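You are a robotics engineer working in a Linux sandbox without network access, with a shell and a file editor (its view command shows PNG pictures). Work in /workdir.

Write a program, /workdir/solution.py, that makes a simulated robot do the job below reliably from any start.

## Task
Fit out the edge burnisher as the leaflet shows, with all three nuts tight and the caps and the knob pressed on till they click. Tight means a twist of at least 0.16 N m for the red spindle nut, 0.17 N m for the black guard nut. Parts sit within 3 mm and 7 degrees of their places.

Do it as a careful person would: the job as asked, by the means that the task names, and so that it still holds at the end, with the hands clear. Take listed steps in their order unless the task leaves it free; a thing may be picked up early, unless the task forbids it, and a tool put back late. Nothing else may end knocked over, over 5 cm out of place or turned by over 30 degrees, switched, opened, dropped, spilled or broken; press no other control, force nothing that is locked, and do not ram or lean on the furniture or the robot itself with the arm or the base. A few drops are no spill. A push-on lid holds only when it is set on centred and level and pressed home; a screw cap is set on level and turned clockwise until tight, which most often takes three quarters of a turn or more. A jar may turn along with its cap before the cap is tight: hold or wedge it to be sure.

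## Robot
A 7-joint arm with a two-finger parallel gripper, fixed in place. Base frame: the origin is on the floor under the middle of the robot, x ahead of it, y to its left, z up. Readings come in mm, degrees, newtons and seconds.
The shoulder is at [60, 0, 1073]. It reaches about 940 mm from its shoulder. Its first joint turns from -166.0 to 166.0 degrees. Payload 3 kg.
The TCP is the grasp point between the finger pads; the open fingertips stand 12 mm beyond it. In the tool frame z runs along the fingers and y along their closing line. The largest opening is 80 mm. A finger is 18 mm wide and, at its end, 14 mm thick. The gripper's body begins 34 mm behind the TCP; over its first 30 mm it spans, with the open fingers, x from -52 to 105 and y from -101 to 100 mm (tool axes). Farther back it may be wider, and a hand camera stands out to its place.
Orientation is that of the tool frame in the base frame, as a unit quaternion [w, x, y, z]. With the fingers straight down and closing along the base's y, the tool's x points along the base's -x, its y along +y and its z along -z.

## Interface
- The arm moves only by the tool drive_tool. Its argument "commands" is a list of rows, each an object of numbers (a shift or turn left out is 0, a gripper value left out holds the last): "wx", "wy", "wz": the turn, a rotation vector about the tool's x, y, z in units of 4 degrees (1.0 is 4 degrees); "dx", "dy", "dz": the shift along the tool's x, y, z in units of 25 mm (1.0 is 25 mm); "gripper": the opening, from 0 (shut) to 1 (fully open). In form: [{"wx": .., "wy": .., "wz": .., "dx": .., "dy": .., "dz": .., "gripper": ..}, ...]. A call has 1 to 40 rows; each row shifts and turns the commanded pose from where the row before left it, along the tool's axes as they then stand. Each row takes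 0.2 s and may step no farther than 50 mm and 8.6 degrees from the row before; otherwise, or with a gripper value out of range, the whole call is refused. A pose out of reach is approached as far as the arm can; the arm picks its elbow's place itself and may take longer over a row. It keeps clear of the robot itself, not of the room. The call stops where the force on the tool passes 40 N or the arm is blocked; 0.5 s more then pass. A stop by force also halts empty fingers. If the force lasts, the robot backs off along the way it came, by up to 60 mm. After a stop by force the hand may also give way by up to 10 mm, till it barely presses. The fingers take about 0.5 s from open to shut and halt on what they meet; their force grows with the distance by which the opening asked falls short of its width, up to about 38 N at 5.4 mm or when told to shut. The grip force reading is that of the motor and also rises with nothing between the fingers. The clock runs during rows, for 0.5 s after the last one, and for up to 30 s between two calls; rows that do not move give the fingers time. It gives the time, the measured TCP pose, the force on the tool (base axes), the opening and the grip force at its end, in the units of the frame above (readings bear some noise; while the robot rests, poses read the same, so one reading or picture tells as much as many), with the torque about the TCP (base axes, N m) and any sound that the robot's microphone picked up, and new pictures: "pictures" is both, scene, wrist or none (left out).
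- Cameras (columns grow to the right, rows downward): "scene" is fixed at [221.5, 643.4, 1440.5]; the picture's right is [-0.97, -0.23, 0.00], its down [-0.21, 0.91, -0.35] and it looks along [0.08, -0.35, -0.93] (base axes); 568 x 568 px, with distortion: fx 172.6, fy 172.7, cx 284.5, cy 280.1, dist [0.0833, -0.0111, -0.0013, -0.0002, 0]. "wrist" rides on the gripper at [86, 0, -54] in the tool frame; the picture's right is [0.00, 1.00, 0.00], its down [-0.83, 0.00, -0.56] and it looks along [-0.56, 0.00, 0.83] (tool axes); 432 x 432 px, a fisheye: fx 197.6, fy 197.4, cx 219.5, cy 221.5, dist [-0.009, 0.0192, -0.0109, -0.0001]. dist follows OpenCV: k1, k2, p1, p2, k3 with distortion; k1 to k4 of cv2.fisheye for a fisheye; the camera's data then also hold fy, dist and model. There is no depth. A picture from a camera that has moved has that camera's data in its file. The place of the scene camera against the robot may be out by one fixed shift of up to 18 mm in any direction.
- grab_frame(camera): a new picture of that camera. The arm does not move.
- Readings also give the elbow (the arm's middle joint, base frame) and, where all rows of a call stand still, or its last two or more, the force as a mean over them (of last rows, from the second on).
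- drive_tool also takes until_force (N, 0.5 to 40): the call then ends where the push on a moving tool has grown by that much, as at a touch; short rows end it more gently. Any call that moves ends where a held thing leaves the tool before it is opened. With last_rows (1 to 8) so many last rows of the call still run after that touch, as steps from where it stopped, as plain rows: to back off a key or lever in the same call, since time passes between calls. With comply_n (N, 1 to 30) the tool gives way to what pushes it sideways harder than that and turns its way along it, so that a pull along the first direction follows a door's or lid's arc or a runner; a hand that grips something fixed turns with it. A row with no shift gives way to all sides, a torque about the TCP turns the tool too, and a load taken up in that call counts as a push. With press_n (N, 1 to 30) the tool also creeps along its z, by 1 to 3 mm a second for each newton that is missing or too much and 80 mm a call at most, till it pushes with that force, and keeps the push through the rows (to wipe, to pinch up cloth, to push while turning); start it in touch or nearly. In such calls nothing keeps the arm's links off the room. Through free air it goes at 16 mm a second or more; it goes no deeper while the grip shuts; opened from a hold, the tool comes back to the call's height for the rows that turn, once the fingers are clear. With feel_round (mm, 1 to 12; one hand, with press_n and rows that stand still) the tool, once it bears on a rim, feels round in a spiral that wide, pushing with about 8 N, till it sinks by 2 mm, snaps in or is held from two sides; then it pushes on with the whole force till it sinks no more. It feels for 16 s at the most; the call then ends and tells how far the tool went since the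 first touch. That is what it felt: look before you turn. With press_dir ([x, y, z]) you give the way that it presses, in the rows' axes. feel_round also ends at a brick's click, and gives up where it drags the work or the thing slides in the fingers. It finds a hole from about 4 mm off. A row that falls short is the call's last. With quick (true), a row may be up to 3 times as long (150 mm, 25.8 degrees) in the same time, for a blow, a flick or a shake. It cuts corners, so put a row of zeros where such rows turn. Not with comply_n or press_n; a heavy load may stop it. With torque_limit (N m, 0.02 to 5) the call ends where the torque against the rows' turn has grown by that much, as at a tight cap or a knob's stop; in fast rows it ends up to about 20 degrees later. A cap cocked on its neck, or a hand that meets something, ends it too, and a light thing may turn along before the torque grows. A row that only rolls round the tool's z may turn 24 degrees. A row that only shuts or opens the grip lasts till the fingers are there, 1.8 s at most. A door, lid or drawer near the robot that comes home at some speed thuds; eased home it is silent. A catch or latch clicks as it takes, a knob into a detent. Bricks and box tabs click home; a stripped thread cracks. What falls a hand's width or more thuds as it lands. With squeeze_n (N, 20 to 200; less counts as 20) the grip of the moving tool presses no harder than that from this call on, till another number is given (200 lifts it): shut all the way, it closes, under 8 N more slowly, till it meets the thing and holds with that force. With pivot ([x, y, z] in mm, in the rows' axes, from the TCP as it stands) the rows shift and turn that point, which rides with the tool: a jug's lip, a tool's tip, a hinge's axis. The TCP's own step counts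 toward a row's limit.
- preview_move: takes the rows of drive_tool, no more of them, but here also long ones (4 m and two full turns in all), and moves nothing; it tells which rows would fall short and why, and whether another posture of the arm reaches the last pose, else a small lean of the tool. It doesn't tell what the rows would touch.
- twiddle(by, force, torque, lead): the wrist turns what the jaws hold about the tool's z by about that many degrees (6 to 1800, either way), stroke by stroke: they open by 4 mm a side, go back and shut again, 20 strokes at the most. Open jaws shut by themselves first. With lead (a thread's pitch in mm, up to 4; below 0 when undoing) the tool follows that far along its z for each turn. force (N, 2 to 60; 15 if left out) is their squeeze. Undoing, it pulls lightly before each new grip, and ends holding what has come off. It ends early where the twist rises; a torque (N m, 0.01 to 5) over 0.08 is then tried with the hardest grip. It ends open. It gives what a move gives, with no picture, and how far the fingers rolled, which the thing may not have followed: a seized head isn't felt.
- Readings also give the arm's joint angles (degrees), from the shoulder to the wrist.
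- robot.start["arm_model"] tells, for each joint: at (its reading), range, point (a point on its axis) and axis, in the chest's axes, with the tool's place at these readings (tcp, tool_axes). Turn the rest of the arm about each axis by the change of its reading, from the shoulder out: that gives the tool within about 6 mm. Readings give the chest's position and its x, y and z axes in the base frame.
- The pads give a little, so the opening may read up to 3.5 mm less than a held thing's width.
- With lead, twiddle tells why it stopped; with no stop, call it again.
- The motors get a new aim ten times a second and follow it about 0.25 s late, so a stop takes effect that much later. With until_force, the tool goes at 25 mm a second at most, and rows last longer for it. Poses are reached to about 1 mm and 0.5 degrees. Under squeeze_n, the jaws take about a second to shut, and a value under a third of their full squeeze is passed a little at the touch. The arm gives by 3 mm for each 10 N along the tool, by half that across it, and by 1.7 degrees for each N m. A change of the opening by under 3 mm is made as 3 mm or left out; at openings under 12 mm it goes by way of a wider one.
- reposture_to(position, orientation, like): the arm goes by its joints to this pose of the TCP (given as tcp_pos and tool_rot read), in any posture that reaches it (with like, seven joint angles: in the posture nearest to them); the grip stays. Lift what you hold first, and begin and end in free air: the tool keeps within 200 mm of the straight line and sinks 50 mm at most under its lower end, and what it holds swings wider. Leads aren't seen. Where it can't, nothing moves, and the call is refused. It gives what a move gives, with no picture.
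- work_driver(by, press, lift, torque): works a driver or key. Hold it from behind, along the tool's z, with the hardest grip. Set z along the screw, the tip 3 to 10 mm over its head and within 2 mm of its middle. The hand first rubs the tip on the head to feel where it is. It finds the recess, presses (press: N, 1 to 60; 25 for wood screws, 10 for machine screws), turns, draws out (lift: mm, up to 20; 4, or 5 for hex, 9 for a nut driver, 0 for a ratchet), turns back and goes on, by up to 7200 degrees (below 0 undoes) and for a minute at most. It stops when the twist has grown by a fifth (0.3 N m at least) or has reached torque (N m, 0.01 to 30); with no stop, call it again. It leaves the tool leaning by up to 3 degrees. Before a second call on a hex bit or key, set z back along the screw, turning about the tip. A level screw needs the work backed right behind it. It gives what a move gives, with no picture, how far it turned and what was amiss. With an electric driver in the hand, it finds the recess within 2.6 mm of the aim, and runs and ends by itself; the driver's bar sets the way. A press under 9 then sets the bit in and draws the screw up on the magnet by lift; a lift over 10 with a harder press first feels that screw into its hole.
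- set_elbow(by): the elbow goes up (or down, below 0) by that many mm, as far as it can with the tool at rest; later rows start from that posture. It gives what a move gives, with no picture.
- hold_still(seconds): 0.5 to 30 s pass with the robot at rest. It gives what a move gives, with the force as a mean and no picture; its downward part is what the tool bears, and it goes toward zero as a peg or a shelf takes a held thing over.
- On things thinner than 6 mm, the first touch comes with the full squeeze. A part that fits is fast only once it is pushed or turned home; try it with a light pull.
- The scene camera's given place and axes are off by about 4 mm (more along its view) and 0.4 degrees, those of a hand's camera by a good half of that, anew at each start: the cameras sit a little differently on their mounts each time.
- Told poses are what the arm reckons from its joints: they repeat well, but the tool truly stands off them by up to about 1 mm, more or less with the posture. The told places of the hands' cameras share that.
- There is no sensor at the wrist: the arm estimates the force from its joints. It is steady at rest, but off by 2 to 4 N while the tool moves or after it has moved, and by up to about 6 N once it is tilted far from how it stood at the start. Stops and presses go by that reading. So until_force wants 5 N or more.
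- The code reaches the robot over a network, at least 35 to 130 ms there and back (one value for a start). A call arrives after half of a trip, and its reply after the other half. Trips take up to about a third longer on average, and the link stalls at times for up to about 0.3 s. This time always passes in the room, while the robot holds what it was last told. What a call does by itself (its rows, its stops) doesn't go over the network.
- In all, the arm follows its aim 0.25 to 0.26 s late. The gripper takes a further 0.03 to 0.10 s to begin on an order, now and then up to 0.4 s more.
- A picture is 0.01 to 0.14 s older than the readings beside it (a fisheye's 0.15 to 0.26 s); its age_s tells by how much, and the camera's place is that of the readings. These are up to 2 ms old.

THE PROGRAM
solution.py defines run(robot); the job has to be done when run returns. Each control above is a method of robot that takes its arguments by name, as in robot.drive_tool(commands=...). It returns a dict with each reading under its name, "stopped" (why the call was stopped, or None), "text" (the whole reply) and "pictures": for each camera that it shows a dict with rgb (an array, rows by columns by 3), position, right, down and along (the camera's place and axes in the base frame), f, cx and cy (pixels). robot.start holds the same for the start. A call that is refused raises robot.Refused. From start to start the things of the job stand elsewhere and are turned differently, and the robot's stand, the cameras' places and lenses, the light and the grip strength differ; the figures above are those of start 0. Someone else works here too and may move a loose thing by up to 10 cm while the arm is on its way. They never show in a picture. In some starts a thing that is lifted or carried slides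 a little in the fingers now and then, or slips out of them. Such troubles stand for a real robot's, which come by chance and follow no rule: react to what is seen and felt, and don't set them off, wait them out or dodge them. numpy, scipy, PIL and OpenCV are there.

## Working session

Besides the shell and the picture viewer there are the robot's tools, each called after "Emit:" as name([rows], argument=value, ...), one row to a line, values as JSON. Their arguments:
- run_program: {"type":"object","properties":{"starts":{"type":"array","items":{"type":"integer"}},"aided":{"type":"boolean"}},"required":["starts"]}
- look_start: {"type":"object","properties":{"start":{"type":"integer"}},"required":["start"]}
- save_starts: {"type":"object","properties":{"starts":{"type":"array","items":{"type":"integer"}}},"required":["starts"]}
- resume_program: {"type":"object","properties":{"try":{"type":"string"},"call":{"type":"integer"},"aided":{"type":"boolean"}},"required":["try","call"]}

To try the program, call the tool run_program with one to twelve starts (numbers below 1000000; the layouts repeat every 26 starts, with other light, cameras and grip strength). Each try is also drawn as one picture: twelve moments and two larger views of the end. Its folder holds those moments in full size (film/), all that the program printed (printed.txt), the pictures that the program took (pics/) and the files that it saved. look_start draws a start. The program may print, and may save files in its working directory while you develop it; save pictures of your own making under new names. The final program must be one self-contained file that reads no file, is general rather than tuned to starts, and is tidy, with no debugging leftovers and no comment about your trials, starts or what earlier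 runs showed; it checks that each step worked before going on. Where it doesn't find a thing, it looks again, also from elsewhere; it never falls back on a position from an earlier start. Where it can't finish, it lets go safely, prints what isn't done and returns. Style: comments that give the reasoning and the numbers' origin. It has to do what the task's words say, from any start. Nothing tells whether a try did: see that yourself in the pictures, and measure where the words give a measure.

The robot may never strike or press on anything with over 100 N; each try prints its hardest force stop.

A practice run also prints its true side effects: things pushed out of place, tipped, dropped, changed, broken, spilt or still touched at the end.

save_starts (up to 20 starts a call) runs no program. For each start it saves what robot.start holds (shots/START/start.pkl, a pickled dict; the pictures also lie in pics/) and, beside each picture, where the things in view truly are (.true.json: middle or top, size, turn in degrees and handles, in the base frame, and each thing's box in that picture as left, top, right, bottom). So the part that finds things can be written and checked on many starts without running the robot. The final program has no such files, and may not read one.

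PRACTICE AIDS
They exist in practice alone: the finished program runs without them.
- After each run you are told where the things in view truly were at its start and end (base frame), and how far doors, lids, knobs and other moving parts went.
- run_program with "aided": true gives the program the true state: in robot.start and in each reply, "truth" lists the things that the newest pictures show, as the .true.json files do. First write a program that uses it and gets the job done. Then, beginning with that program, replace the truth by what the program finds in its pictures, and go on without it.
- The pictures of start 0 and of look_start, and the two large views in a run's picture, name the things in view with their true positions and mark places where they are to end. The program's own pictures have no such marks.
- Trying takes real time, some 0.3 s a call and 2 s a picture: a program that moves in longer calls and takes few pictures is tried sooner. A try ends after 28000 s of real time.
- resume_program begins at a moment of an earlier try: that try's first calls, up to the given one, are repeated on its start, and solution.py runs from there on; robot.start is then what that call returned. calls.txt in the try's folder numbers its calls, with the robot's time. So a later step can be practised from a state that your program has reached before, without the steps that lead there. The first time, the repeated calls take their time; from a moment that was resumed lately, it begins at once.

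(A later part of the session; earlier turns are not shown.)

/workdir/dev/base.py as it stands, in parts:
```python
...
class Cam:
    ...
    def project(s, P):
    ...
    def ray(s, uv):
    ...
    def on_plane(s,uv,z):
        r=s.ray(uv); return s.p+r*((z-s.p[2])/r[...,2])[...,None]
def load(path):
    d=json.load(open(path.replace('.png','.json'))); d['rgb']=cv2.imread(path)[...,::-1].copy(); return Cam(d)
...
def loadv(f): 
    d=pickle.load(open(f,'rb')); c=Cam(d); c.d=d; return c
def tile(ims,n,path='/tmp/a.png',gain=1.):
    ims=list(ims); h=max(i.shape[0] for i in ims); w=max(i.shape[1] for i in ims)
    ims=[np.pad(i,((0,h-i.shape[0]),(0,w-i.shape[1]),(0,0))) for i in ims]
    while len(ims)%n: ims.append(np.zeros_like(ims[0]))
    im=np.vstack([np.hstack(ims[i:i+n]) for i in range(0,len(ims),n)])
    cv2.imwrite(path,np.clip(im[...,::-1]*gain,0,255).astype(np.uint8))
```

Emit:
run_program(starts=[0], aided=true)

```text
start 0: the program ran to its end; ended at 164 s after 134 calls; force stops 1, the hardest at 90 N; side effects: none; picture: runs/006_start0/film.png
truly, at the start (base frame, mm): steel drive collar middle [521.0, 209.0, 745.0], turned -31.0 degrees; white felt wheel middle [315.0, 477.0, 748.0], turned 31.0 degrees; brass wheel spacer middle [150.0, 783.0, 745.0], turned -28.0 degrees; dark wide-groove wheel middle [400.0, 409.0, 751.0], turned 95.0 degrees; pale three-groove wheel middle [213.0, 500.0, 751.0], turned -117.0 degrees; black top flange middle [380.0, 313.0, 744.0], turned 64.0 degrees; grey dust pan middle [442.0, 687.0, 757.0], turned -47.0 degrees; yellow guard middle [776.0, 376.0, 786.0], turned -41.0 degrees; steel guide axle middle [867.0, 169.0, 773.0], turned -64.0 degrees; white guide spool middle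 [634.0, 589.0, 756.0], turned -153.0 degrees; steel guide axle middle [642.0, 18.0, 773.0], turned -50.0 degrees; white guide spool middle [595.0, 252.0, 756.0], turned -173.0 degrees; brass wax socket middle [708.0, 20.0, 758.0], turned 76.0 degrees; orange wax stick middle [672.0, 188.0, 766.0], turned 105.0 degrees; red spindle nut middle [300.0, 573.0, 747.0], turned 13.0 degrees; black guard nut middle [864.0, 77.0, 747.0], turned -113.0 degrees
truly, at the end (base frame, mm): steel drive collar middle [521.0, 209.0, 745.0], turned -31.0 degrees; white felt wheel middle [315.0, 477.0, 748.0], turned 31.0 degrees; brass wheel spacer middle [150.0, 783.0, 745.0], turned -28.0 degrees; dark wide-groove wheel middle [400.0, 409.0, 751.0], turned 95.0 degrees; pale three-groove wheel middle [213.0, 500.0, 751.0], turned -117.0 degrees; black top flange middle [380.0, 313.0, 744.0], turned 64.0 degrees; grey dust pan middle [442.0, 687.0, 757.0], turned -47.0 degrees; yellow guard middle [776.0, 376.0, 786.0], turned -41.0 degrees; steel guide axle middle [867.0, 169.0, 773.0], turned -64.0 degrees; white guide spool middle [634.0, 589.0, 756.0], turned -153.0 degrees; steel guide axle middle [642.0, 18.0, 773.0], turned -50.0 degrees; white guide spool middle [595.0, 252.0, 756.0], turned -173.0 degrees; brass wax socket middle [708.0, 20.0, 758.0], turned 76.0 degrees; orange wax stick middle [672.0, 188.0, 766.0], turned 105.0 degrees; red spindle nut middle [300.0, 573.0, 747.0], turned 13.0 degrees; black guard nut middle [864.0, 77.0, 747.0], turned -113.0 degrees
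: 0, 'foot_top_z': [740.0, 755.0]}
{'name': 'black top flange', 'centre': [380.0, 313.0, 744.0], 'size': [32.0, 32.0, 9.0], 'yaw': 64.0, 'tilt': 0, 'foot_top_z': [740.0, 749.0]}
{'name': 'blue axle cap', 'centre': [410.0, 276.0, 746.0], 'size': [16.0, 16.0, 13.0], 'yaw': 175.0, 'tilt': 0, 'foot_top_z': [740.0, 753.0]}
{'name': 'blue axle cap', 'centre': [735.0, 83.0, 746.0], 'size': [16.0, 16.0, 13.0], 'yaw': 96.0, 'tilt': 0, 'foot_top_z': [740.0, 753.0]}
{'name': 'brass wax socket', 'centre': [708.0, 20.0, 758.0], 'size': [28.0, 28.0, 36.0], 'yaw': 76.0, 'tilt': 0, 'foot_top_z': [740.0, 776.0]}
{'name': 'brass wheel spacer', 'centre': [150.0, 783.0, 745.0], 'size': [24.0, 23.0, 10.0], 'yaw': -28.0, 'tilt': 0, 'foot_top_z': [740.0, 750.0]}
{'name': 'dark wide-groove wheel', 'centre': [400.0, 409.0, 751.0], 'size': [54.0, 54.0, 22.0], 'yaw': 95.0, 'tilt': 0, 'foot_top_z': [740.0, 762.0]}
{'name': 'grey dust pan', 'centre': [442.0, 687.0, 757.0], 'size': [80.0, 103.0, 34.0], 'yaw': -47.0, 'tilt': 0, 'foot_top_z': [740.0, 774.0]}
{'name': 'orange wax stick', 'centre': [672.0, 188.0, 766.0], 'size': [21.0, 21.0, 52.0], 'yaw': 105.0, 'tilt': 0, 'foot_top_z': [740.0, 792.0]}
{'name': 'pale three-groove wheel', 'centre': [213.0, 500.0, 751.0], 'size': [46.0, 46.0, 22.0], 'yaw': -117.0, 'tilt': 0, 'foot_top_z': [740.0, 762.0]}
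{'name': 'red spindle nut', 'centre': [300.0, 573.0, 747.0], 'size': [30.0, 30.0, 15.0], 'yaw': 13.0, 'tilt': 0, 'foot_top_z': [740.0, 755.0]}
{'name': 'steel drive collar', 'centre': [521.0, 209.0, 745.0], 'size': [36.0, 36.0, 10.0], 'yaw': -31.0, 'tilt': 0, 'foot_top_z': [740.0, 750.0]}
{'name': 'steel guide axle', 'centre': [642.0, 18.0, 773.0], 'size': [18.0, 18.0, 67.0], 'yaw': -50.0, 'tilt': 0, 'foot_top_z': [740.0, 807.0]}
{'name': 'steel guide axle', 'centre': [867.0, 169.0, 773.0], 'size': [18.0, 18.0, 67.0], 'yaw': -64.0, 'tilt': 0, 'foot_top_z': [740.0, 807.0]}
{'name': 'white felt wheel', 'centre': [315.0, 477.0, 748.0], 'size': [56.0, 56.0, 16.0], 'yaw': 31.0, 'tilt': 0, 'foot_top_z': [740.0, 756.0]}
{'name': 'white guide spool', 'centre': [595.0, 252.0, 756.0], 'size': [26.0, 25.0, 32.0], 'yaw': -173.0, 'tilt': 0, 'foot_top_z': [740.0, 772.0]}
{'name': 'white guide spool', 'centre': [634.0, 589.0, 756.0], 'size': [26.0, 25.0, 32.0], 'yaw': -153.0, 'tilt': 0, 'foot_top_z': [740.0, 772.0]}
{'name': 'yellow guard', 'centre': [776.0, 376.0, 786.0], 'size': [170.0, 30.0, 92.0], 'yaw': -41.0, 'tilt': 0, 'foot_top_z': [740.0, 832.0]}
```

```bash
cd /workdir; grep -v "^{'name" runs/006_start0/printed.txt | cut -c1-400; grep "^{'name" runs/006_start0/printed.txt | grep -v -E "wheel|axle|spool|flange|socket|stick|collar|yellow|pan'|red"; ls runs/006_start0/*.pkl | xargs -n1 basename | tr '\n' ' '
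python3 -c "
import sys,glob; sys.path.insert(0,'dev')
from base import *
fs=sorted(glob.glob('runs/006_start0/v*.pkl'))
tile([cv2.resize(loadv(f).rgb[20:330,70:370],None,fx=1.6,fy=1.6,interpolation=cv2.INTER_CUBIC) for f in fs[11:23]],4,gain=1.7)
"
```

```text
time: 2.8
tcp_pos: [545.3, 439.9, 1000.2]
tool_rot: [0.0, -0.336, 0.942, 0.0]
contact_force: [1.4, 0.8, 0.7]
wrist_torque: [-0.16, 0.16, 0.05]
gripper_width: 79.9
grasp_force: 0.1
joint angles: [43.0, 22.2, -0.9, 98.9, 0.4, 59.0, 2.8]
elbow: [203.9, 132.1, 1334.9]
chest position: [0.2, -0.0, 1073.0]
chest axes: [[1.0, 0.0, 0.0], [0.0, 1.0, 0.0], [0.0, 0.0, 1.0]]
[53.3, 27.4, -12.5, 101.8, 7.4, 51.7, 88.7]
[48.5, 26.9, -7.0, 101.9, 4.0, 51.5, 46.1]
[41.5, 26.8, 0.8, 102.0, -0.4, 51.3, 3.6]
[34.8, 27.0, 8.4, 101.9, -5.0, 51.4, -38.2]
[27.9, 27.6, 16.1, 102.0, -9.8, 51.6, -80.4]
[22.4, 28.6, 22.3, 101.7, -13.4, 52.4, -123.2]
[15.6, 30.6, 30.3, 101.1, -18.7, 53.7, -164.9]
STOP 80.4 [766.1, 380.8, 950.6] F [2.4, 0.8, 0.8] M [-0.08, 0.32, 0.0] w 79.9 0.1 None {'out of reach, approached as far as the arm can': 'row 11 (row 11: the arm is stretched; short by 11.0 mm and 2.0 degrees)'}
STOP 83.3 [774.0, 375.2, 896.1] F [2.2, 1.2, 0.9] M [-0.14, 0.19, -0.08] w 79.9 0.1 None {'out of reach, approached as far as the arm can': 'row 1 (row 1: the arm is stretched; short by 11.0 mm and 0.0 degrees)'}
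STOP 125.9 [595.1, 252.6, 812.6] F [-0.5, 0.7, 0.2] M [-0.09, -0.06, -0.06] w 79.9 0.0 stopped in row 4: the force on the tool passed its limit at 90 N (the readings are from after the stop); the commanded pose is now the measured one {'stops so far': '1, the hardest at 90 N', 'stopped in row 4': 'the force on the tool passed its limit at 90 N (the readings are from after the stop); the commanded 
STOP 161.9 [300.3, 561.7, 1016.7] F [1.4, 1.0, 0.8] M [0.0, 0.18, -0.06] w 79.9 0.1 None {'out of reach, approached as far as the arm can': 'row 16 (row 16: joint 7 at its end (1 is at the shoulder); short by 0.0 mm and 3.0 degrees)', 'stops so far': '1, the hardest at 90 N'}
{'name': 'black guard nut', 'centre': [840.0, 210.0, 747.0], 'size': [25.0, 25.0, 15.0], 'yaw': -20.0, 'tilt': 0, 'foot_top_z': [740.0, 755.0]}
{'name': 'black guard nut', 'centre': [864.0, 77.0, 747.0], 'size': [25.0, 25.0, 15.0], 'yaw': -113.0, 'tilt': 0, 'foot_top_z': [740.0, 755.0]}
v000_ring-90.pkl v001_ring-45.pkl v002_ring0.pkl v003_ring45.pkl v004_ring90.pkl v005_ring135.pkl v006_ring180.pkl v007_near.pkl v008_near.pkl v009_near.pkl v010_near.pkl v011_near.pkl v012_near.pkl v013_pan.pkl v014_pan.pkl v015_guard.pkl v016_axle.pkl v017_socket.pkl v018_spacer.pkl v019_pale.pkl v020_dark.pkl v021_red.pkl v022_spool.pkl v023_knob.pkl v024_cap.pkl v025_nut.pkl v026_hand.pkl v027_hand.pkl v028_hand.pkl v029_hand.pkl v030_hand.pkl 
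```

View /tmp/a.png

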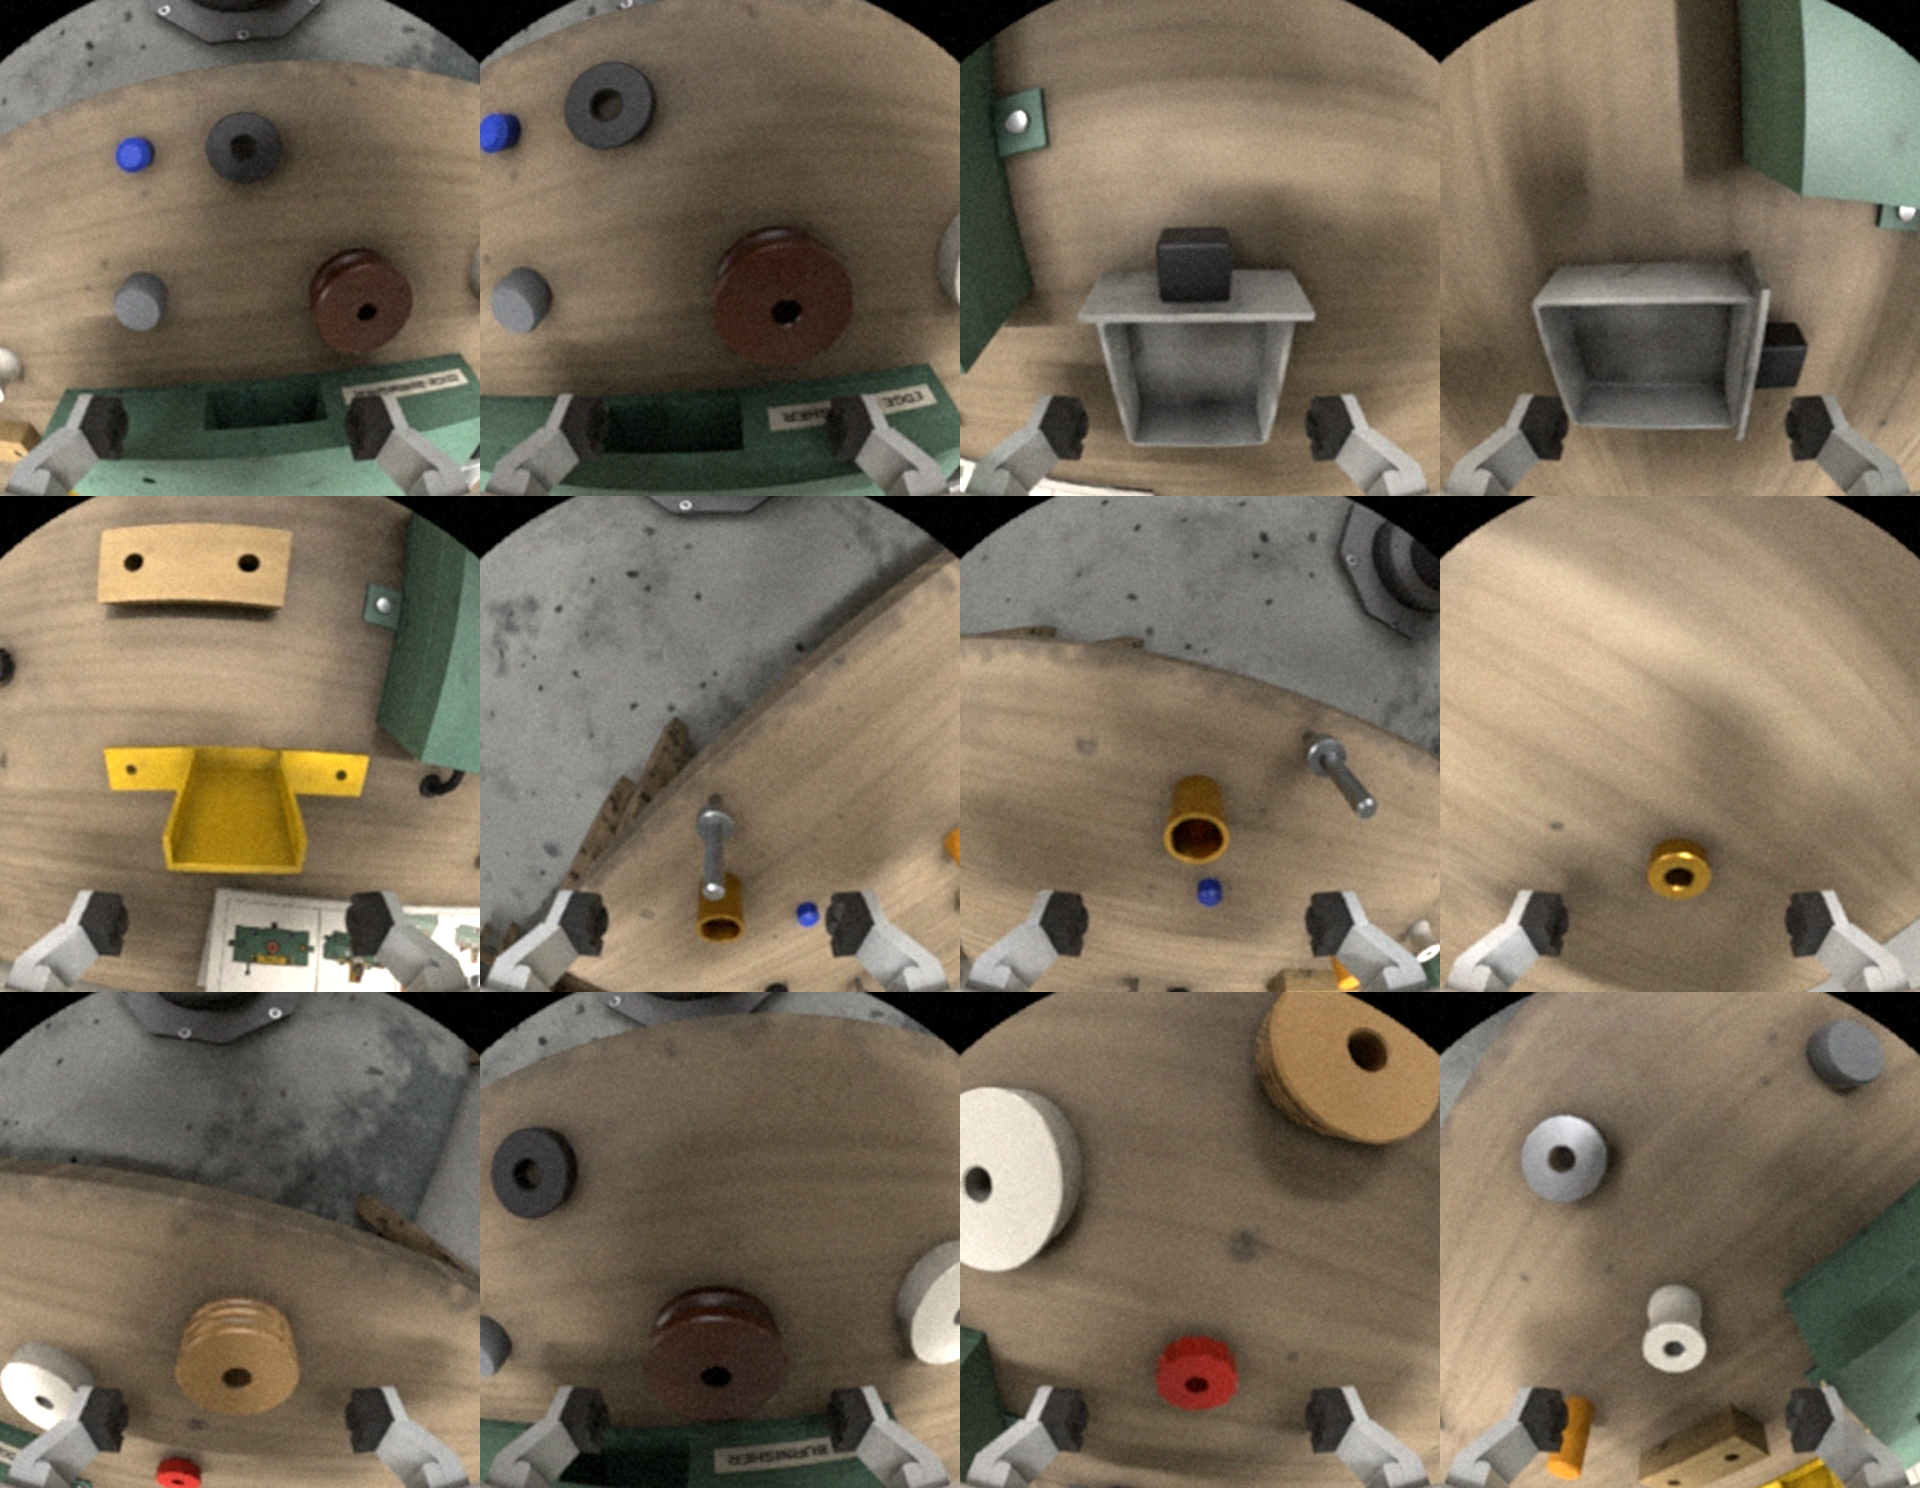

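```bash
cd /workdir; python3 -c "
import sys,glob; sys.path.insert(0,'dev')
from base import *
fs=sorted(glob.glob('runs/006_start0/v*hand.pkl'))
ims=[]
for f in fs:
    c=loadv(f); u,v=c.project(np.array(c.d['tcp'])+[0,0,60]).astype(int)
    ims.append(cv2.resize(c.rgb[v-90:v+70,u-80:u+80],None,fx=3.5,fy=3.5,interpolation=cv2.INTER_CUBIC))
for f in ['shots/3/pics/000_scene.png','shots/5/pics/000_scene.png','shots/8/pics/000_scene.png']:
    c=load(f); s=pickle.load(open(f.split('pics')[0]+'start.pkl','rb')); u,v=c.project(np.array(s['tcp_pos'])+[0,0,60]).astype(int)
    ims.append(cv2.resize(c.rgb[max(0,v-60):v+40,u-50:u+50],None,fx=5.6,fy=5.6,interpolation=cv2.INTER_CUBIC))
tile(ims[:2]+ims[3:4]+ims[5:],3)
"
```

```text
(no output)
```

View /tmp/a.png

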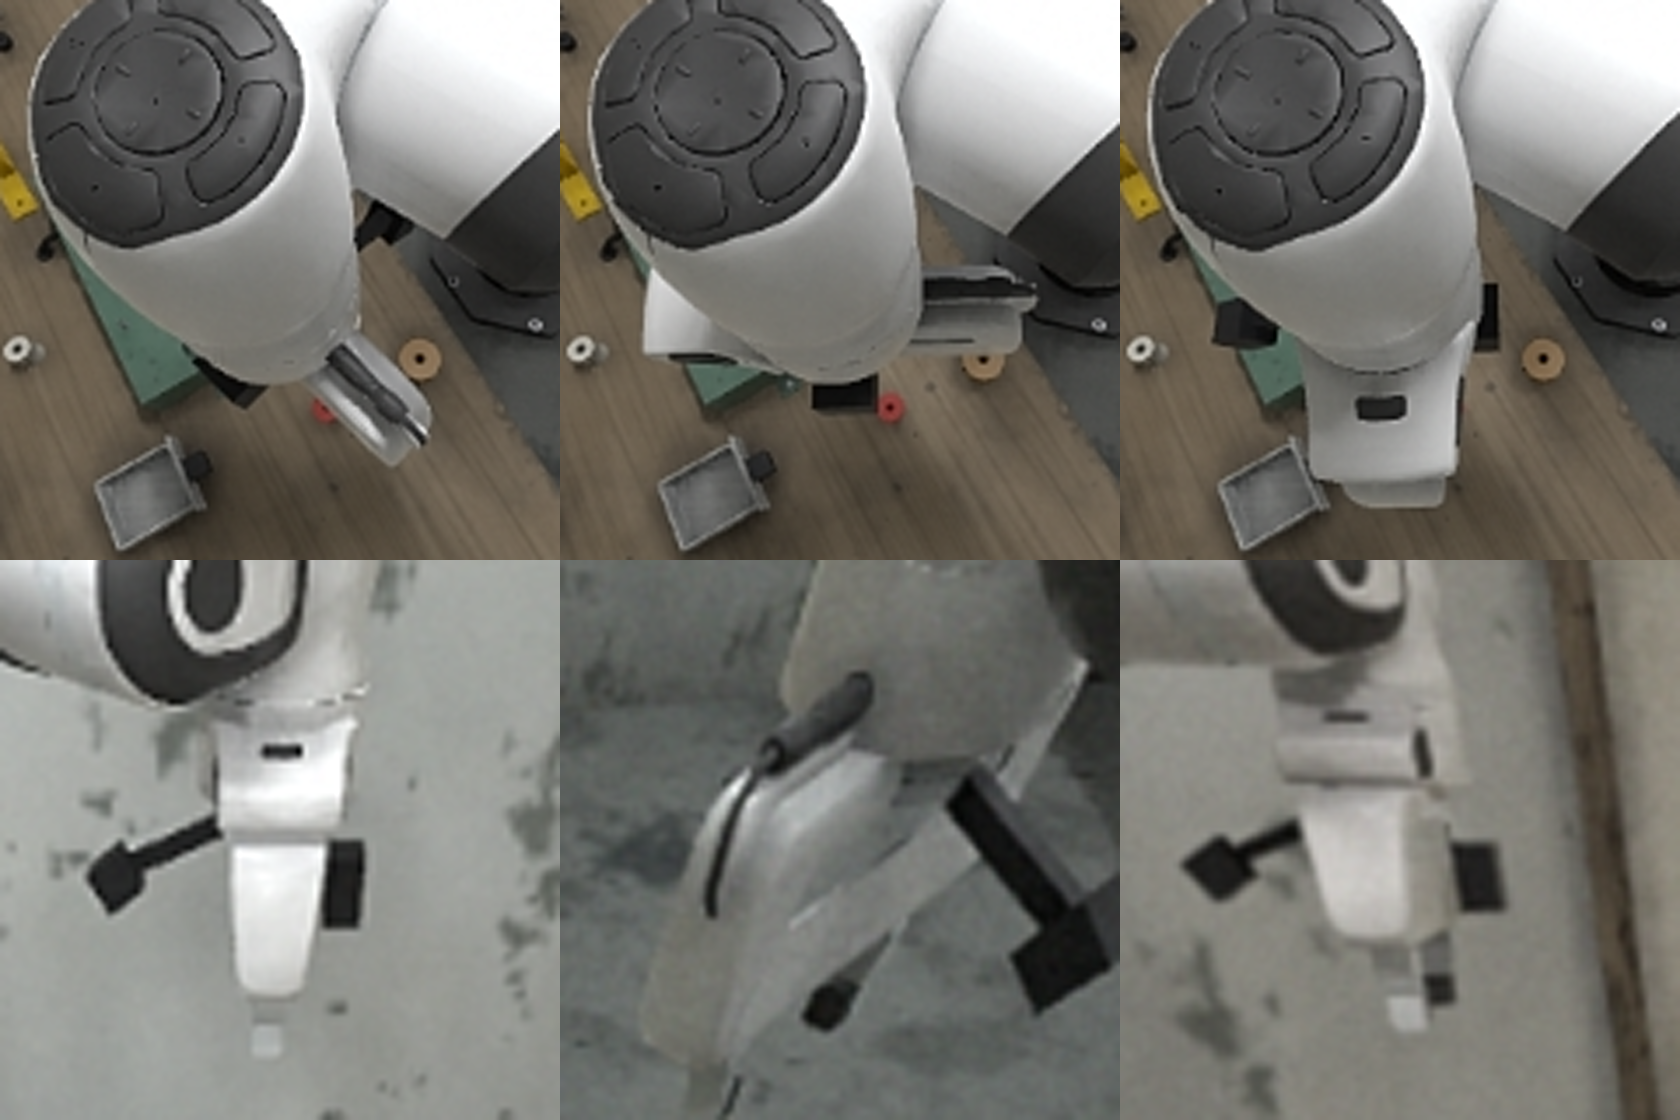

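```bash
cd /workdir; cat > dev/tri.py <<'EOF'
import sys,glob; sys.path.insert(0,'/workdir/dev')
from base import *
from scipy.optimize import least_squares
fs=sorted(glob.glob('runs/006_start0/v*.pkl'))[:11]
cams=[loadv(f) for f in fs]
obs=[]
for c in cams:
    im=cv2.GaussianBlur(c.rgb.astype(np.float32),(0,0),1)
    g=((im[...,1]>im[...,0]*1.15)&(im[...,1]>25)).astype(np.uint8)
    lum=im.mean(2); bg=cv2.medianBlur(lum.astype(np.uint8),31).astype(np.float32)
    n,l,st,ce=cv2.connectedComponentsWithStats(((lum<.55*bg)&(cv2.blur(g.astype(np.float32),(41,41))>.7)).astype(np.uint8))
    o=[ce[i] for i in range(1,n) if 10<st[i,4]<400]
    print([np.round(c.on_plane(x,800)[:2]).tolist() for x in o])
    obs.append(o)
for g in ([590,335],[470,480]):
    A=[];b=[]
    for c,o in zip(cams,obs):
        for x in o:
            if np.linalg.norm(c.on_plane(x,800)[:2]-g)<40:
                r=c.ray(x); M=np.eye(3)-np.outer(r,r); A.append(M); b.append(M@c.p)
    P=np.linalg.lstsq(np.vstack(A),np.hstack(b),rcond=None)[0]; print(len(A),P)
EOF
python3 dev/tri.py
```

```text
[[436.0, 545.0], [552.0, 436.0], [548.0, 379.0]]
[[438.0, 546.0], [443.0, 479.0], [547.0, 375.0]]
[[445.0, 476.0], [550.0, 372.0], [442.0, 539.0], [529.0, 457.0]]
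[[553.0, 372.0], [533.0, 455.0], [450.0, 475.0], [447.0, 537.0]]
[]
[[453.0, 541.0]]
[[450.0, 546.0], [555.0, 381.0], [451.0, 484.0]]
[[443.0, 478.0], [544.0, 376.0], [447.0, 532.0]]
[[498.0, 369.0], [550.0, 368.0], [451.0, 533.0], [531.0, 455.0], [532.0, 492.0], [615.0, 367.0]]
[[622.0, 367.0], [561.0, 371.0], [533.0, 462.0]]
[]Traceback (most recent call last):
  File "/workdir/dev/tri.py", line 21, in <module>
    P=np.linalg.lstsq(np.vstack(A),np.hstack(b),rcond=None)[0]; print(len(A),P)
                      ~~~~~~~~~^^^
    return _nx.concatenate(arrs, 0, dtype=dtype, casting=casting)
           ~~~~~~~~~~~~~~~^^^^^^^^^^^^^^^^^^^^^^^^^^^^^^^^^^^^^^^
ValueError: need at least one array to concatenate
```

```bash
cd /workdir; sed -i 's/(\[590,335\],\[470,480\])/([550,375],[446,478])/; s/<40:/<20:/' dev/tri.py; cat >> dev/tri.py <<'EOF'
    if g[0]==550: P1=P
u=P1-P; z=(P1[2]+P[2])/2; u[2]=0; print('dist',np.linalg.norm(u)); u/=np.linalg.norm(u); n=np.cross(Z,u); o=(P1+P)/2
print(o,u,math.degrees(math.atan2(u[1],u[0])))
A,B=np.meshgrid(np.arange(-180,180,.4),np.arange(140,-50,-.4))
ims=[]
for i in (0,2,4,6,7,8):
    c=cams[i]; m=c.project(o+A[...,None]*u+B[...,None]*n).astype(np.float32)
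    im=cv2.remap(c.rgb,m[...,0],m[...,1],cv2.INTER_CUBIC); im=np.clip(im*1.7,0,255).astype(np.uint8)
    for x in range(-150,151,50):
        for y in range(-50,151,50): cv2.drawMarker(im,(int((x+180)/.4),int((140-y)/.4)),(255,0,0),cv2.MARKER_CROSS,9)
    ims.append(im)
tile(ims,2)
EOF
python3 dev/tri.py | tail -4
```

```text
8 [551.89701683 373.67651478 793.53422564]
5 [444.77896175 480.74976781 792.46721424]
dist 151.456129749382
[498.33798929 427.21314129 793.00071994] [ 0.70725467 -0.70695886  0.        ] -44.98801553561953
```

View /tmp/a.png

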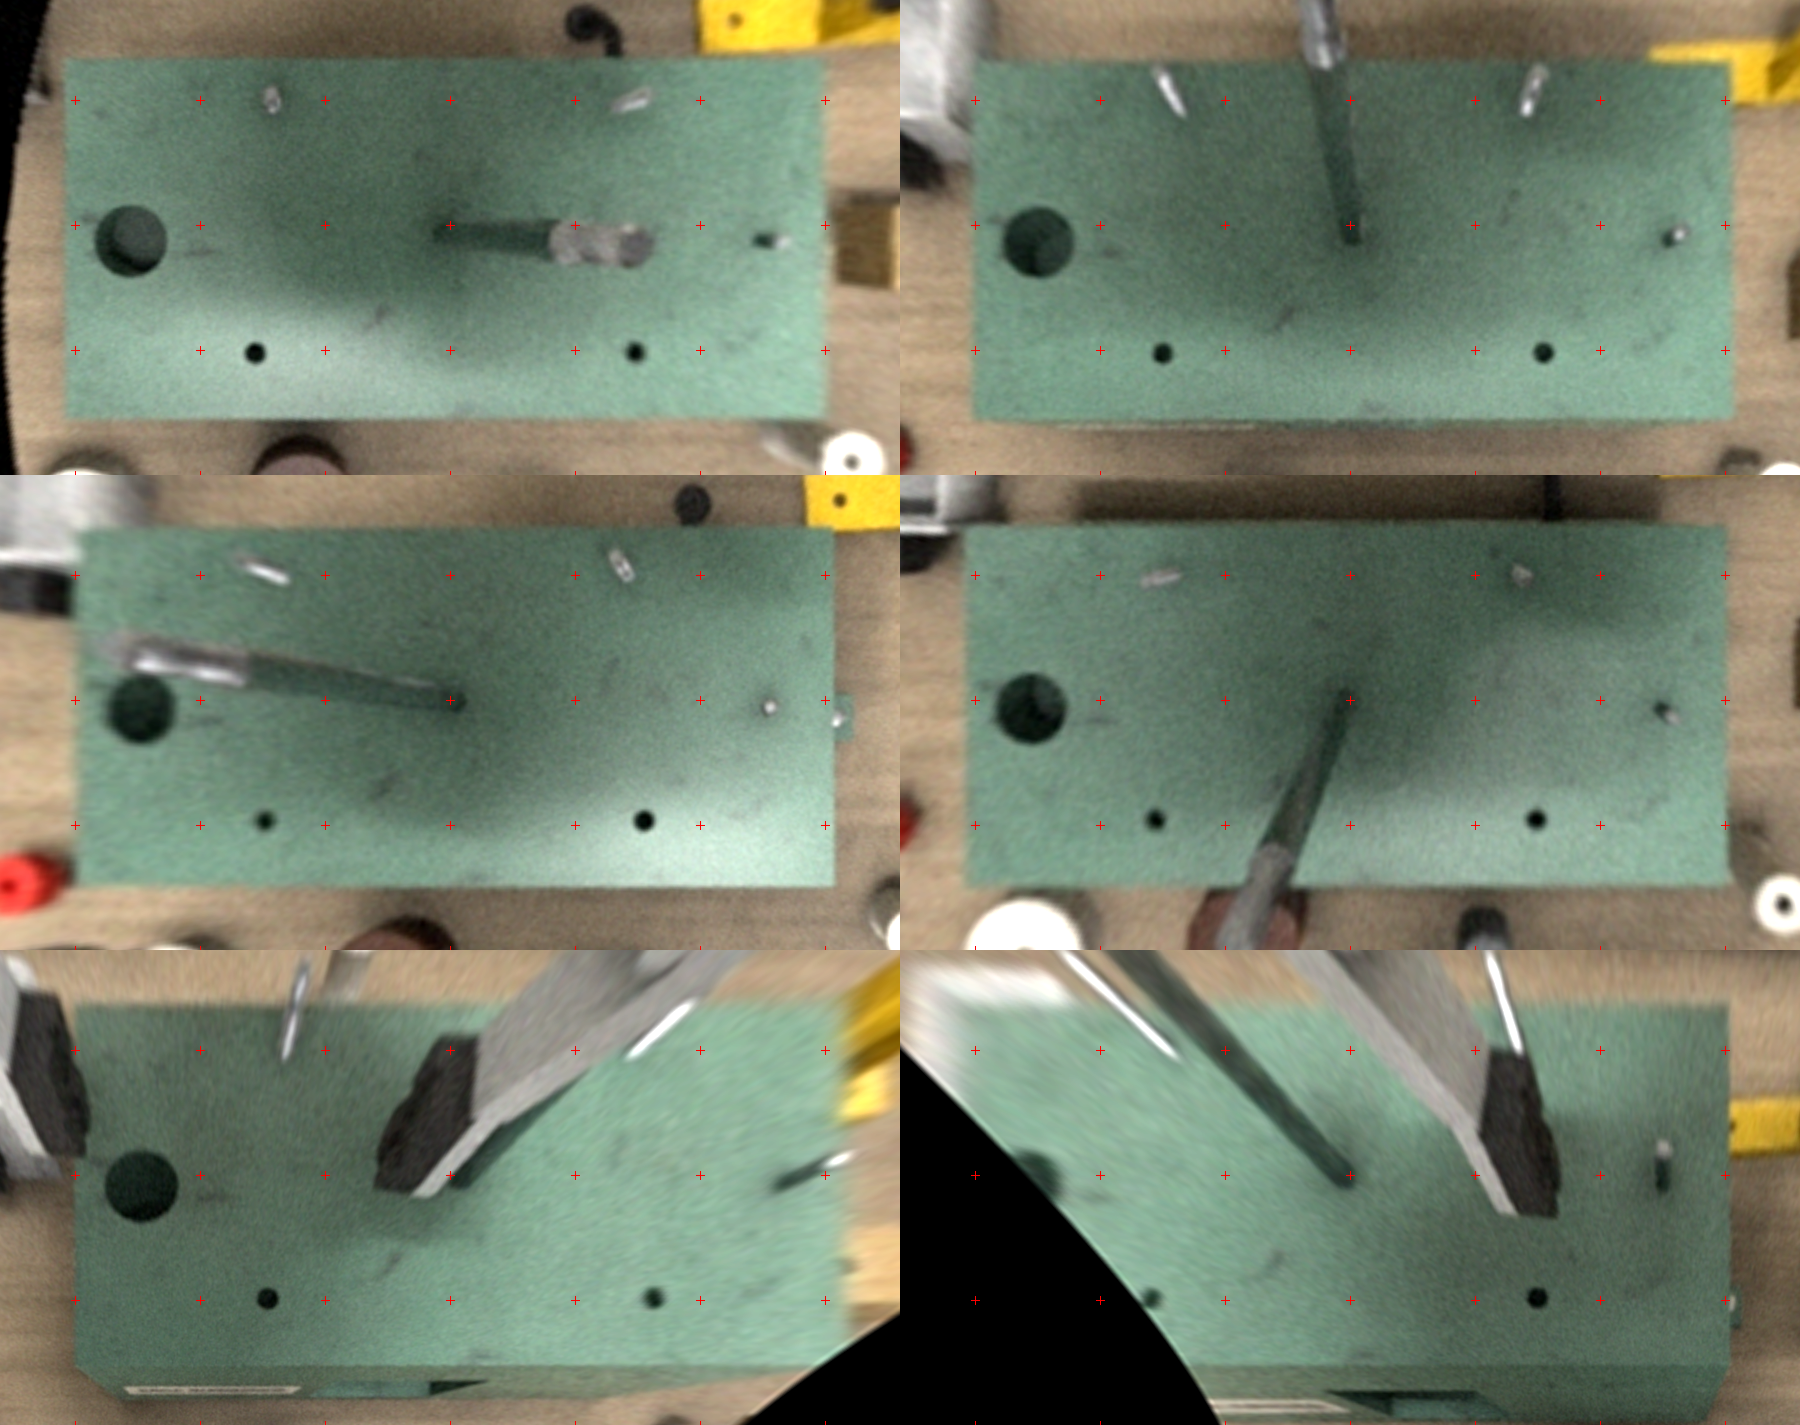

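```bash
cd /workdir; cat > dev/fit.py <<'EOF'
import sys,glob,copy; sys.path.insert(0,'/workdir/dev')
from base import *
from scipy.optimize import least_squares
def mounted(c,m):
    d=copy.copy(c); d.p=c.p+c.R@m[:3]; d.R=c.R@Rot.from_rotvec(np.radians(m[3:6])).as_matrix(); return d
def prep(c):
    c.im=np.sqrt(cv2.GaussianBlur(c.rgb.astype(np.float32),(0,0),.6)+4); return c
def free(c,uv):
    u,v=uv[...,0],uv[...,1]
    return (np.hypot(u-c.cx,v-c.cy)<205)&((v<258)|((v<325)&(abs(u-c.cx)<62)))
def edges(c,P,T,reach):
    uv=c.project(P); t=c.project(P+.3*T)-uv; t/=np.linalg.norm(t,axis=1,keepdims=True)+1e-9; n=t[:,::-1]*[1,-1]
    s=np.arange(-reach-1,reach+1.01,.5)
    prof=0
    for w in (-1,0,1):
        q=(uv[:,None]+s[None,:,None]*n[:,None]+w*t[:,None]).astype(np.float32)
        prof=prof+cv2.remap(c.im,q[...,0],q[...,1],cv2.INTER_CUBIC)/3
    g=np.linalg.norm(prof[:,2:]-prof[:,:-2],axis=2); s=s[1:-1]
    i=np.argmax(g[:,1:-1],1)+1; k=np.arange(len(P)); a,b,d=g[k,i-1],g[k,i],g[k,i+1]
    off=s[i]+.25*(a-d)/np.minimum(a-2*b+d,-1e-6)
    ok=(b>=a)&(b>=d)&free(c,uv)
    return uv+n*off[:,None],n,np.where(ok,b,0)
def circ(x,y,z,r,n=24):
    a=np.arange(n)*2*np.pi/n; return np.c_[x+r*np.cos(a),y+r*np.sin(a),z+0*a],np.c_[-np.sin(a),np.cos(a),0*a]
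def line(a,b,n):
    a=np.array(a,float);b=np.array(b,float); t=(np.arange(n)+.5)/n; return a+t[:,None]*(b-a),np.tile((b-a)/np.linalg.norm(b-a),(n,1))
def rz(a): return Rot.from_euler('z',a,degrees=True).as_matrix()
def solve(cams,model,x0,names,fixed=(),reaches=(6,4,2.5,1.5,1.5),thr=.25,mount=None):
    x=dict(x0); names=[k for k in names if k not in fixed]
    def cam(c,x): return mounted(c,np.array([x[f'm{i}'] for i in range(6)]))
    for reach in reaches:
        obs=[]
        for c in cams:
            cc=cam(c,x); P,T=model(x,cc); q,n,g=edges(cc,P,T,reach); obs.append((q,n,np.where(g>thr,np.minimum(g,1.5)/1.5,0)**.5))
        def res(v):
            y=dict(x); y.update(zip(names,v)); out=[]
            for c,(q,n,w) in zip(cams,obs):
                cc=cam(c,y); out.append(((cc.project(model(y,cc)[0])-q)*n).sum(1)*w)
            return np.concatenate(out)
        r=least_squares(res,[x[k] for k in names],loss='cauchy',f_scale=reach/6)
        x.update(zip(names,r.x))
    f=r.fun[r.fun!=0]; print('n',len(f),'mad',np.median(abs(f)).round(3),{k:round(float(x[k]),2) for k in names})
    return x
def overlay(c,P,k=3,gain=1.7,box=None):
    im=np.clip(cv2.resize(c.rgb,None,fx=k,fy=k,interpolation=cv2.INTER_CUBIC)*gain,0,255).astype(np.uint8)
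    uv=(c.project(P)+.5)*k-.5
    for u,v in uv: cv2.circle(im,(int(round(u)),int(round(v))),1,(255,0,255),-1)
    if box:
        u,v=uv.mean(0).astype(int); im=im[max(0,v-box):v+box,max(0,u-box):u+box]
    return im
def pin(c,x,y,z0,z1,r,n=10):
    d=c.p[:2]-[x,y]; D=np.linalg.norm(d); a=math.atan2(d[1],d[0]); b=math.acos(min(1,r/D))
    L=[line([x+r*math.cos(a+s*b),y+r*math.sin(a+s*b),z0],[x+r*math.cos(a+s*b),y+r*math.sin(a+s*b),z1],n) for s in (1,-1)]
    return cat(L)
def cat(L): return np.vstack([l[0] for l in L]),np.vstack([l[1] for l in L])
EOF
cat > dev/geo1.py <<'EOF'
from fit import *
fs=sorted(glob.glob('runs/006_start0/v*.pkl'))[:11]
cams=[prep(loadv(f)) for f in fs]
def model(x,c):
    L,W=x['L'],x['W']
    ls=[line([-L,-W,0],[L,-W,0],60),line([L,-W,0],[L,W,0],30),line([L,W,0],[-L,W,0],60),line([-L,W,0],[-L,-W,0],30),
      circ(x['hx1'],x['hy1'],0,x['hr']),circ(x['hx2'],x['hy2'],0,x['hr']),circ(x['sx'],x['sy'],0,x['sr'],48)]
    P,T=cat(ls); R=rz(x['a']); return P@R.T+[x['x'],x['y'],x['z']],T@R.T
x0=dict(x=530,y=459,z=794,a=-45,L=151,W=71,hx1=-75.5,hy1=-45,hx2=75.5,hy2=-45,hr=4,sx=-125,sy=0,sr=14,**{f'm{i}':0 for i in range(6)})
M=[f'm{i}' for i in range(6)]
x=solve(cams,model,x0,['x','y','z','a']+M,reaches=(8,6,4,3))
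x=solve(cams,model,x,list(x0),reaches=(3,2,1.5,1.5))
for sub in (cams[:7],cams[7:],cams[0:11:2]): solve(sub,model,x,list(x0),reaches=(1.5,1.5))
m=np.array([x[k] for k in M])
for c in cams: solve([c],model,x,['x','y','z','a'],reaches=(1.5,1.5))
pickle.dump(x,open('dev/x006.pkl','wb'))
EOF
PYTHONPATH=dev python3 dev/geo1.py
```

```text
Traceback (most recent call last):
  File "/workdir/dev/geo1.py", line 1, in <module>
    from fit import *
  File "/workdir/dev/fit.py", line 2, in <module>
    from base import *
  File "/workdir/dev/base.py", line 2, in <module>
    import numpy as np, cv2
ModuleNotFoundError: No module named 'cv2'
```

```bash
cd /workdir; python3 dev/geo1.py
```

```text
n 2316 mad 0.345 {'x': 530.68, 'y': 459.33, 'z': 718.2, 'a': -44.98, 'm0': 1.8, 'm1': -42.89, 'm2': 64.71, 'm3': -0.37, 'm4': -0.05, 'm5': 0.12}
n 2279 mad 0.189 {'x': 530.89, 'y': 459.84, 'z': 792.53, 'a': -45.04, 'L': 150.04, 'W': 71.11, 'hx1': -74.97, 'hy1': -45.07, 'hx2': 75.05, 'hy2': -45.1, 'hr': 3.2, 'sx': -124.11, 'sy': -0.86, 'sr': 13.79, 'm0': 1.46, 'm1': -0.62, 'm2': 3.89, 'm3': -0.28, 'm4': -0.01, 'm5': 0.14}
n 1803 mad 0.177 {'x': 526.63, 'y': 464.13, 'z': 755.77, 'a': -43.2, 'L': 186.15, 'W': 88.24, 'hx1': -92.91, 'hy1': -55.94, 'hx2': 93.23, 'hy2': -55.98, 'hr': 3.83, 'sx': -153.91, 'sy': -1.07, 'sr': 16.91, 'm0': -1.51, 'm1': -11.9, 'm2': -15.66, 'm3': -0.24, 'm4': 1.02, 'm5': -1.39}
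n 472 mad 0.159 {'x': 531.05, 'y': 459.99, 'z': 860.52, 'a': -45.01, 'L': 150.19, 'W': 71.23, 'hx1': -75.34, 'hy1': -45.08, 'hx2': 74.95, 'hy2': -45.01, 'hr': 3.67, 'sx': -124.24, 'sy': -0.73, 'sr': 13.99, 'm0': 1.67, 'm1': 37.0, 'm2': -52.1, 'm3': -0.55, 'm4': -0.11, 'm5': 0.14}
n 1254 mad 0.171 {'x': 530.89, 'y': 459.74, 'z': 799.46, 'a': -45.0, 'L': 149.97, 'W': 71.04, 'hx1': -75.01, 'hy1': -45.07, 'hx2': 75.09, 'hy2': -44.96, 'hr': 3.19, 'sx': -123.98, 'sy': -0.9, 'sr': 13.9, 'm0': 1.13, 'm1': 3.5, 'm2': -1.71, 'm3': -0.2, 'm4': 0.05, 'm5': 0.11}
n 249 mad 0.156 {'x': 531.01, 'y': 459.71, 'z': 792.59, 'a': -45.11}
n 270 mad 0.174 {'x': 530.71, 'y': 459.83, 'z': 792.6, 'a': -45.1}
n 270 mad 0.121 {'x': 530.88, 'y': 459.98, 'z': 792.24, 'a': -44.98}
n 263 mad 0.169 {'x': 530.74, 'y': 460.1, 'z': 792.32, 'a': -45.01}
n 272 mad 0.156 {'x': 530.92, 'y': 459.76, 'z': 792.15, 'a': -45.12}
n 242 mad 0.176 {'x': 530.88, 'y': 460.06, 'z': 792.89, 'a': -45.02}
n 234 mad 0.196 {'x': 530.99, 'y': 459.68, 'z': 792.8, 'a': -45.08}
n 180 mad 0.169 {'x': 530.93, 'y': 459.94, 'z': 792.42, 'a': -45.02}
n 105 mad 0.159 {'x': 531.04, 'y': 459.96, 'z': 792.36, 'a': -45.11}
n 64 mad 0.21 {'x': 531.54, 'y': 459.65, 'z': 792.88, 'a': -45.18}
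n 124 mad 0.222 {'x': 530.86, 'y': 459.99, 'z': 793.07, 'a': -45.02}
```

```bash
cd /workdir; cat > dev/geo2.py <<'EOF'
from fit import *
fs=sorted(glob.glob('runs/006_start0/v*.pkl'))[:26]
cams=[prep(loadv(f)) for f in fs]
X=pickle.load(open('dev/x006.pkl','rb')); M={f'm{i}':X[f'm{i}'] for i in range(6)}; m=np.array(list(M.values()))
parts=dict(collar=(521,209,750,18,5.5),felt=(315,477,756,28,5.5),spacer=(150,783,750,12,5.5),dark=(400,409,762,27,5.5),pale=(213,500,762,23,5.5),flange=(380,313,749,16,5.5),
 spool=(595,252,772,13,4.5),socket=(708,20,776,14,11),wax=(672,188,792,10.5,0),red=(300,573,755,15,4.5),nut=(840,210,755,12,3),knob=(473,318,757,13,0),cap=(410,276,753,7,0))
ims=[]
for k,(x,y,z,r,b) in parts.items():
    P=np.array([x,y,z]); cs=sorted([c for c in cams if free(c,c.project(P))],key=lambda c:np.linalg.norm(c.p-P))
    cs=[c for c in cs if np.linalg.norm(c.p-P)<260][:6]
    def model(v,c): return cat([circ(v['x'],v['y'],v['z'],v['r'],48)]+([circ(v['x'],v['y'],v['z'],v['b'])] if b else []))
    print(k,len(cs),(x,y,z),end=' ')
    v=solve(cs,model,dict(x=x,y=y,z=z-2,r=r,b=b,**M),['x','y','z','r']+(['b'] if b else []),reaches=(3,2,1.5))
    for c in cs[:2]:
        cc=mounted(c,m); ims.append(cv2.resize(overlay(cc,model(v,cc)[0],k=4,box=int(4*200*(r+14)/np.linalg.norm(c.p-P))),(270,270)))
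tile(ims,7)
EOF
python3 dev/geo2.py
```

```text
collar 5 (521, 209, 750) n 352 mad 0.281 {'x': 520.56, 'y': 208.64, 'z': 742.17, 'r': 17.66, 'b': 5.2}
felt 6 (315, 477, 756) n 405 mad 0.176 {'x': 315.0, 'y': 476.21, 'z': 748.43, 'r': 28.08, 'b': 4.81}
spacer 1 (150, 783, 750) n 30 mad 0.257 {'x': 3740.67, 'y': 20606.55, 'z': -17579.63, 'r': 2738.28, 'b': 919.28}
dark 6 (400, 409, 762) n 391 mad 0.364 {'x': 399.44, 'y': 408.18, 'z': 754.42, 'r': 26.28, 'b': 4.9}
pale 2 (213, 500, 762) n 37 mad 0.313 {'x': 213.64, 'y': 499.04, 'z': 760.77, 'r': 22.83, 'b': 5.73}
flange 4 (380, 313, 749) n 262 mad 0.277 {'x': 379.42, 'y': 313.02, 'z': 740.96, 'r': 16.05, 'b': 5.5}
spool 5 (595, 252, 772) n 304 mad 0.206 {'x': 594.96, 'y': 251.37, 'z': 764.45, 'r': 13.18, 'b': 3.83}
socket 2 (708, 20, 776) n 144 mad 0.192 {'x': 707.33, 'y': 19.39, 'z': 769.06, 'r': 10.93, 'b': 10.94}
wax 1 (672, 188, 792) n 5 mad 0.057 {'x': 1410.79, 'y': -261.04, 'z': 285.5, 'r': 73.43}
red 4 (300, 573, 755) n 116 mad 0.347 {'x': 299.53, 'y': 572.39, 'z': 753.49, 'r': 13.74, 'b': 7.87}
nut 2 (840, 210, 755) n 142 mad 0.162 {'x': 839.62, 'y': 209.54, 'z': 747.47, 'r': 11.94, 'b': 2.34}
knob 6 (473, 318, 757) n 247 mad 0.162 {'x': 473.06, 'y': 317.63, 'z': 749.75, 'r': 12.11}
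cap 5 (410, 276, 753) n 142 mad 0.432 {'x': 409.92, 'y': 276.26, 'z': 747.64, 'r': 6.16}
```

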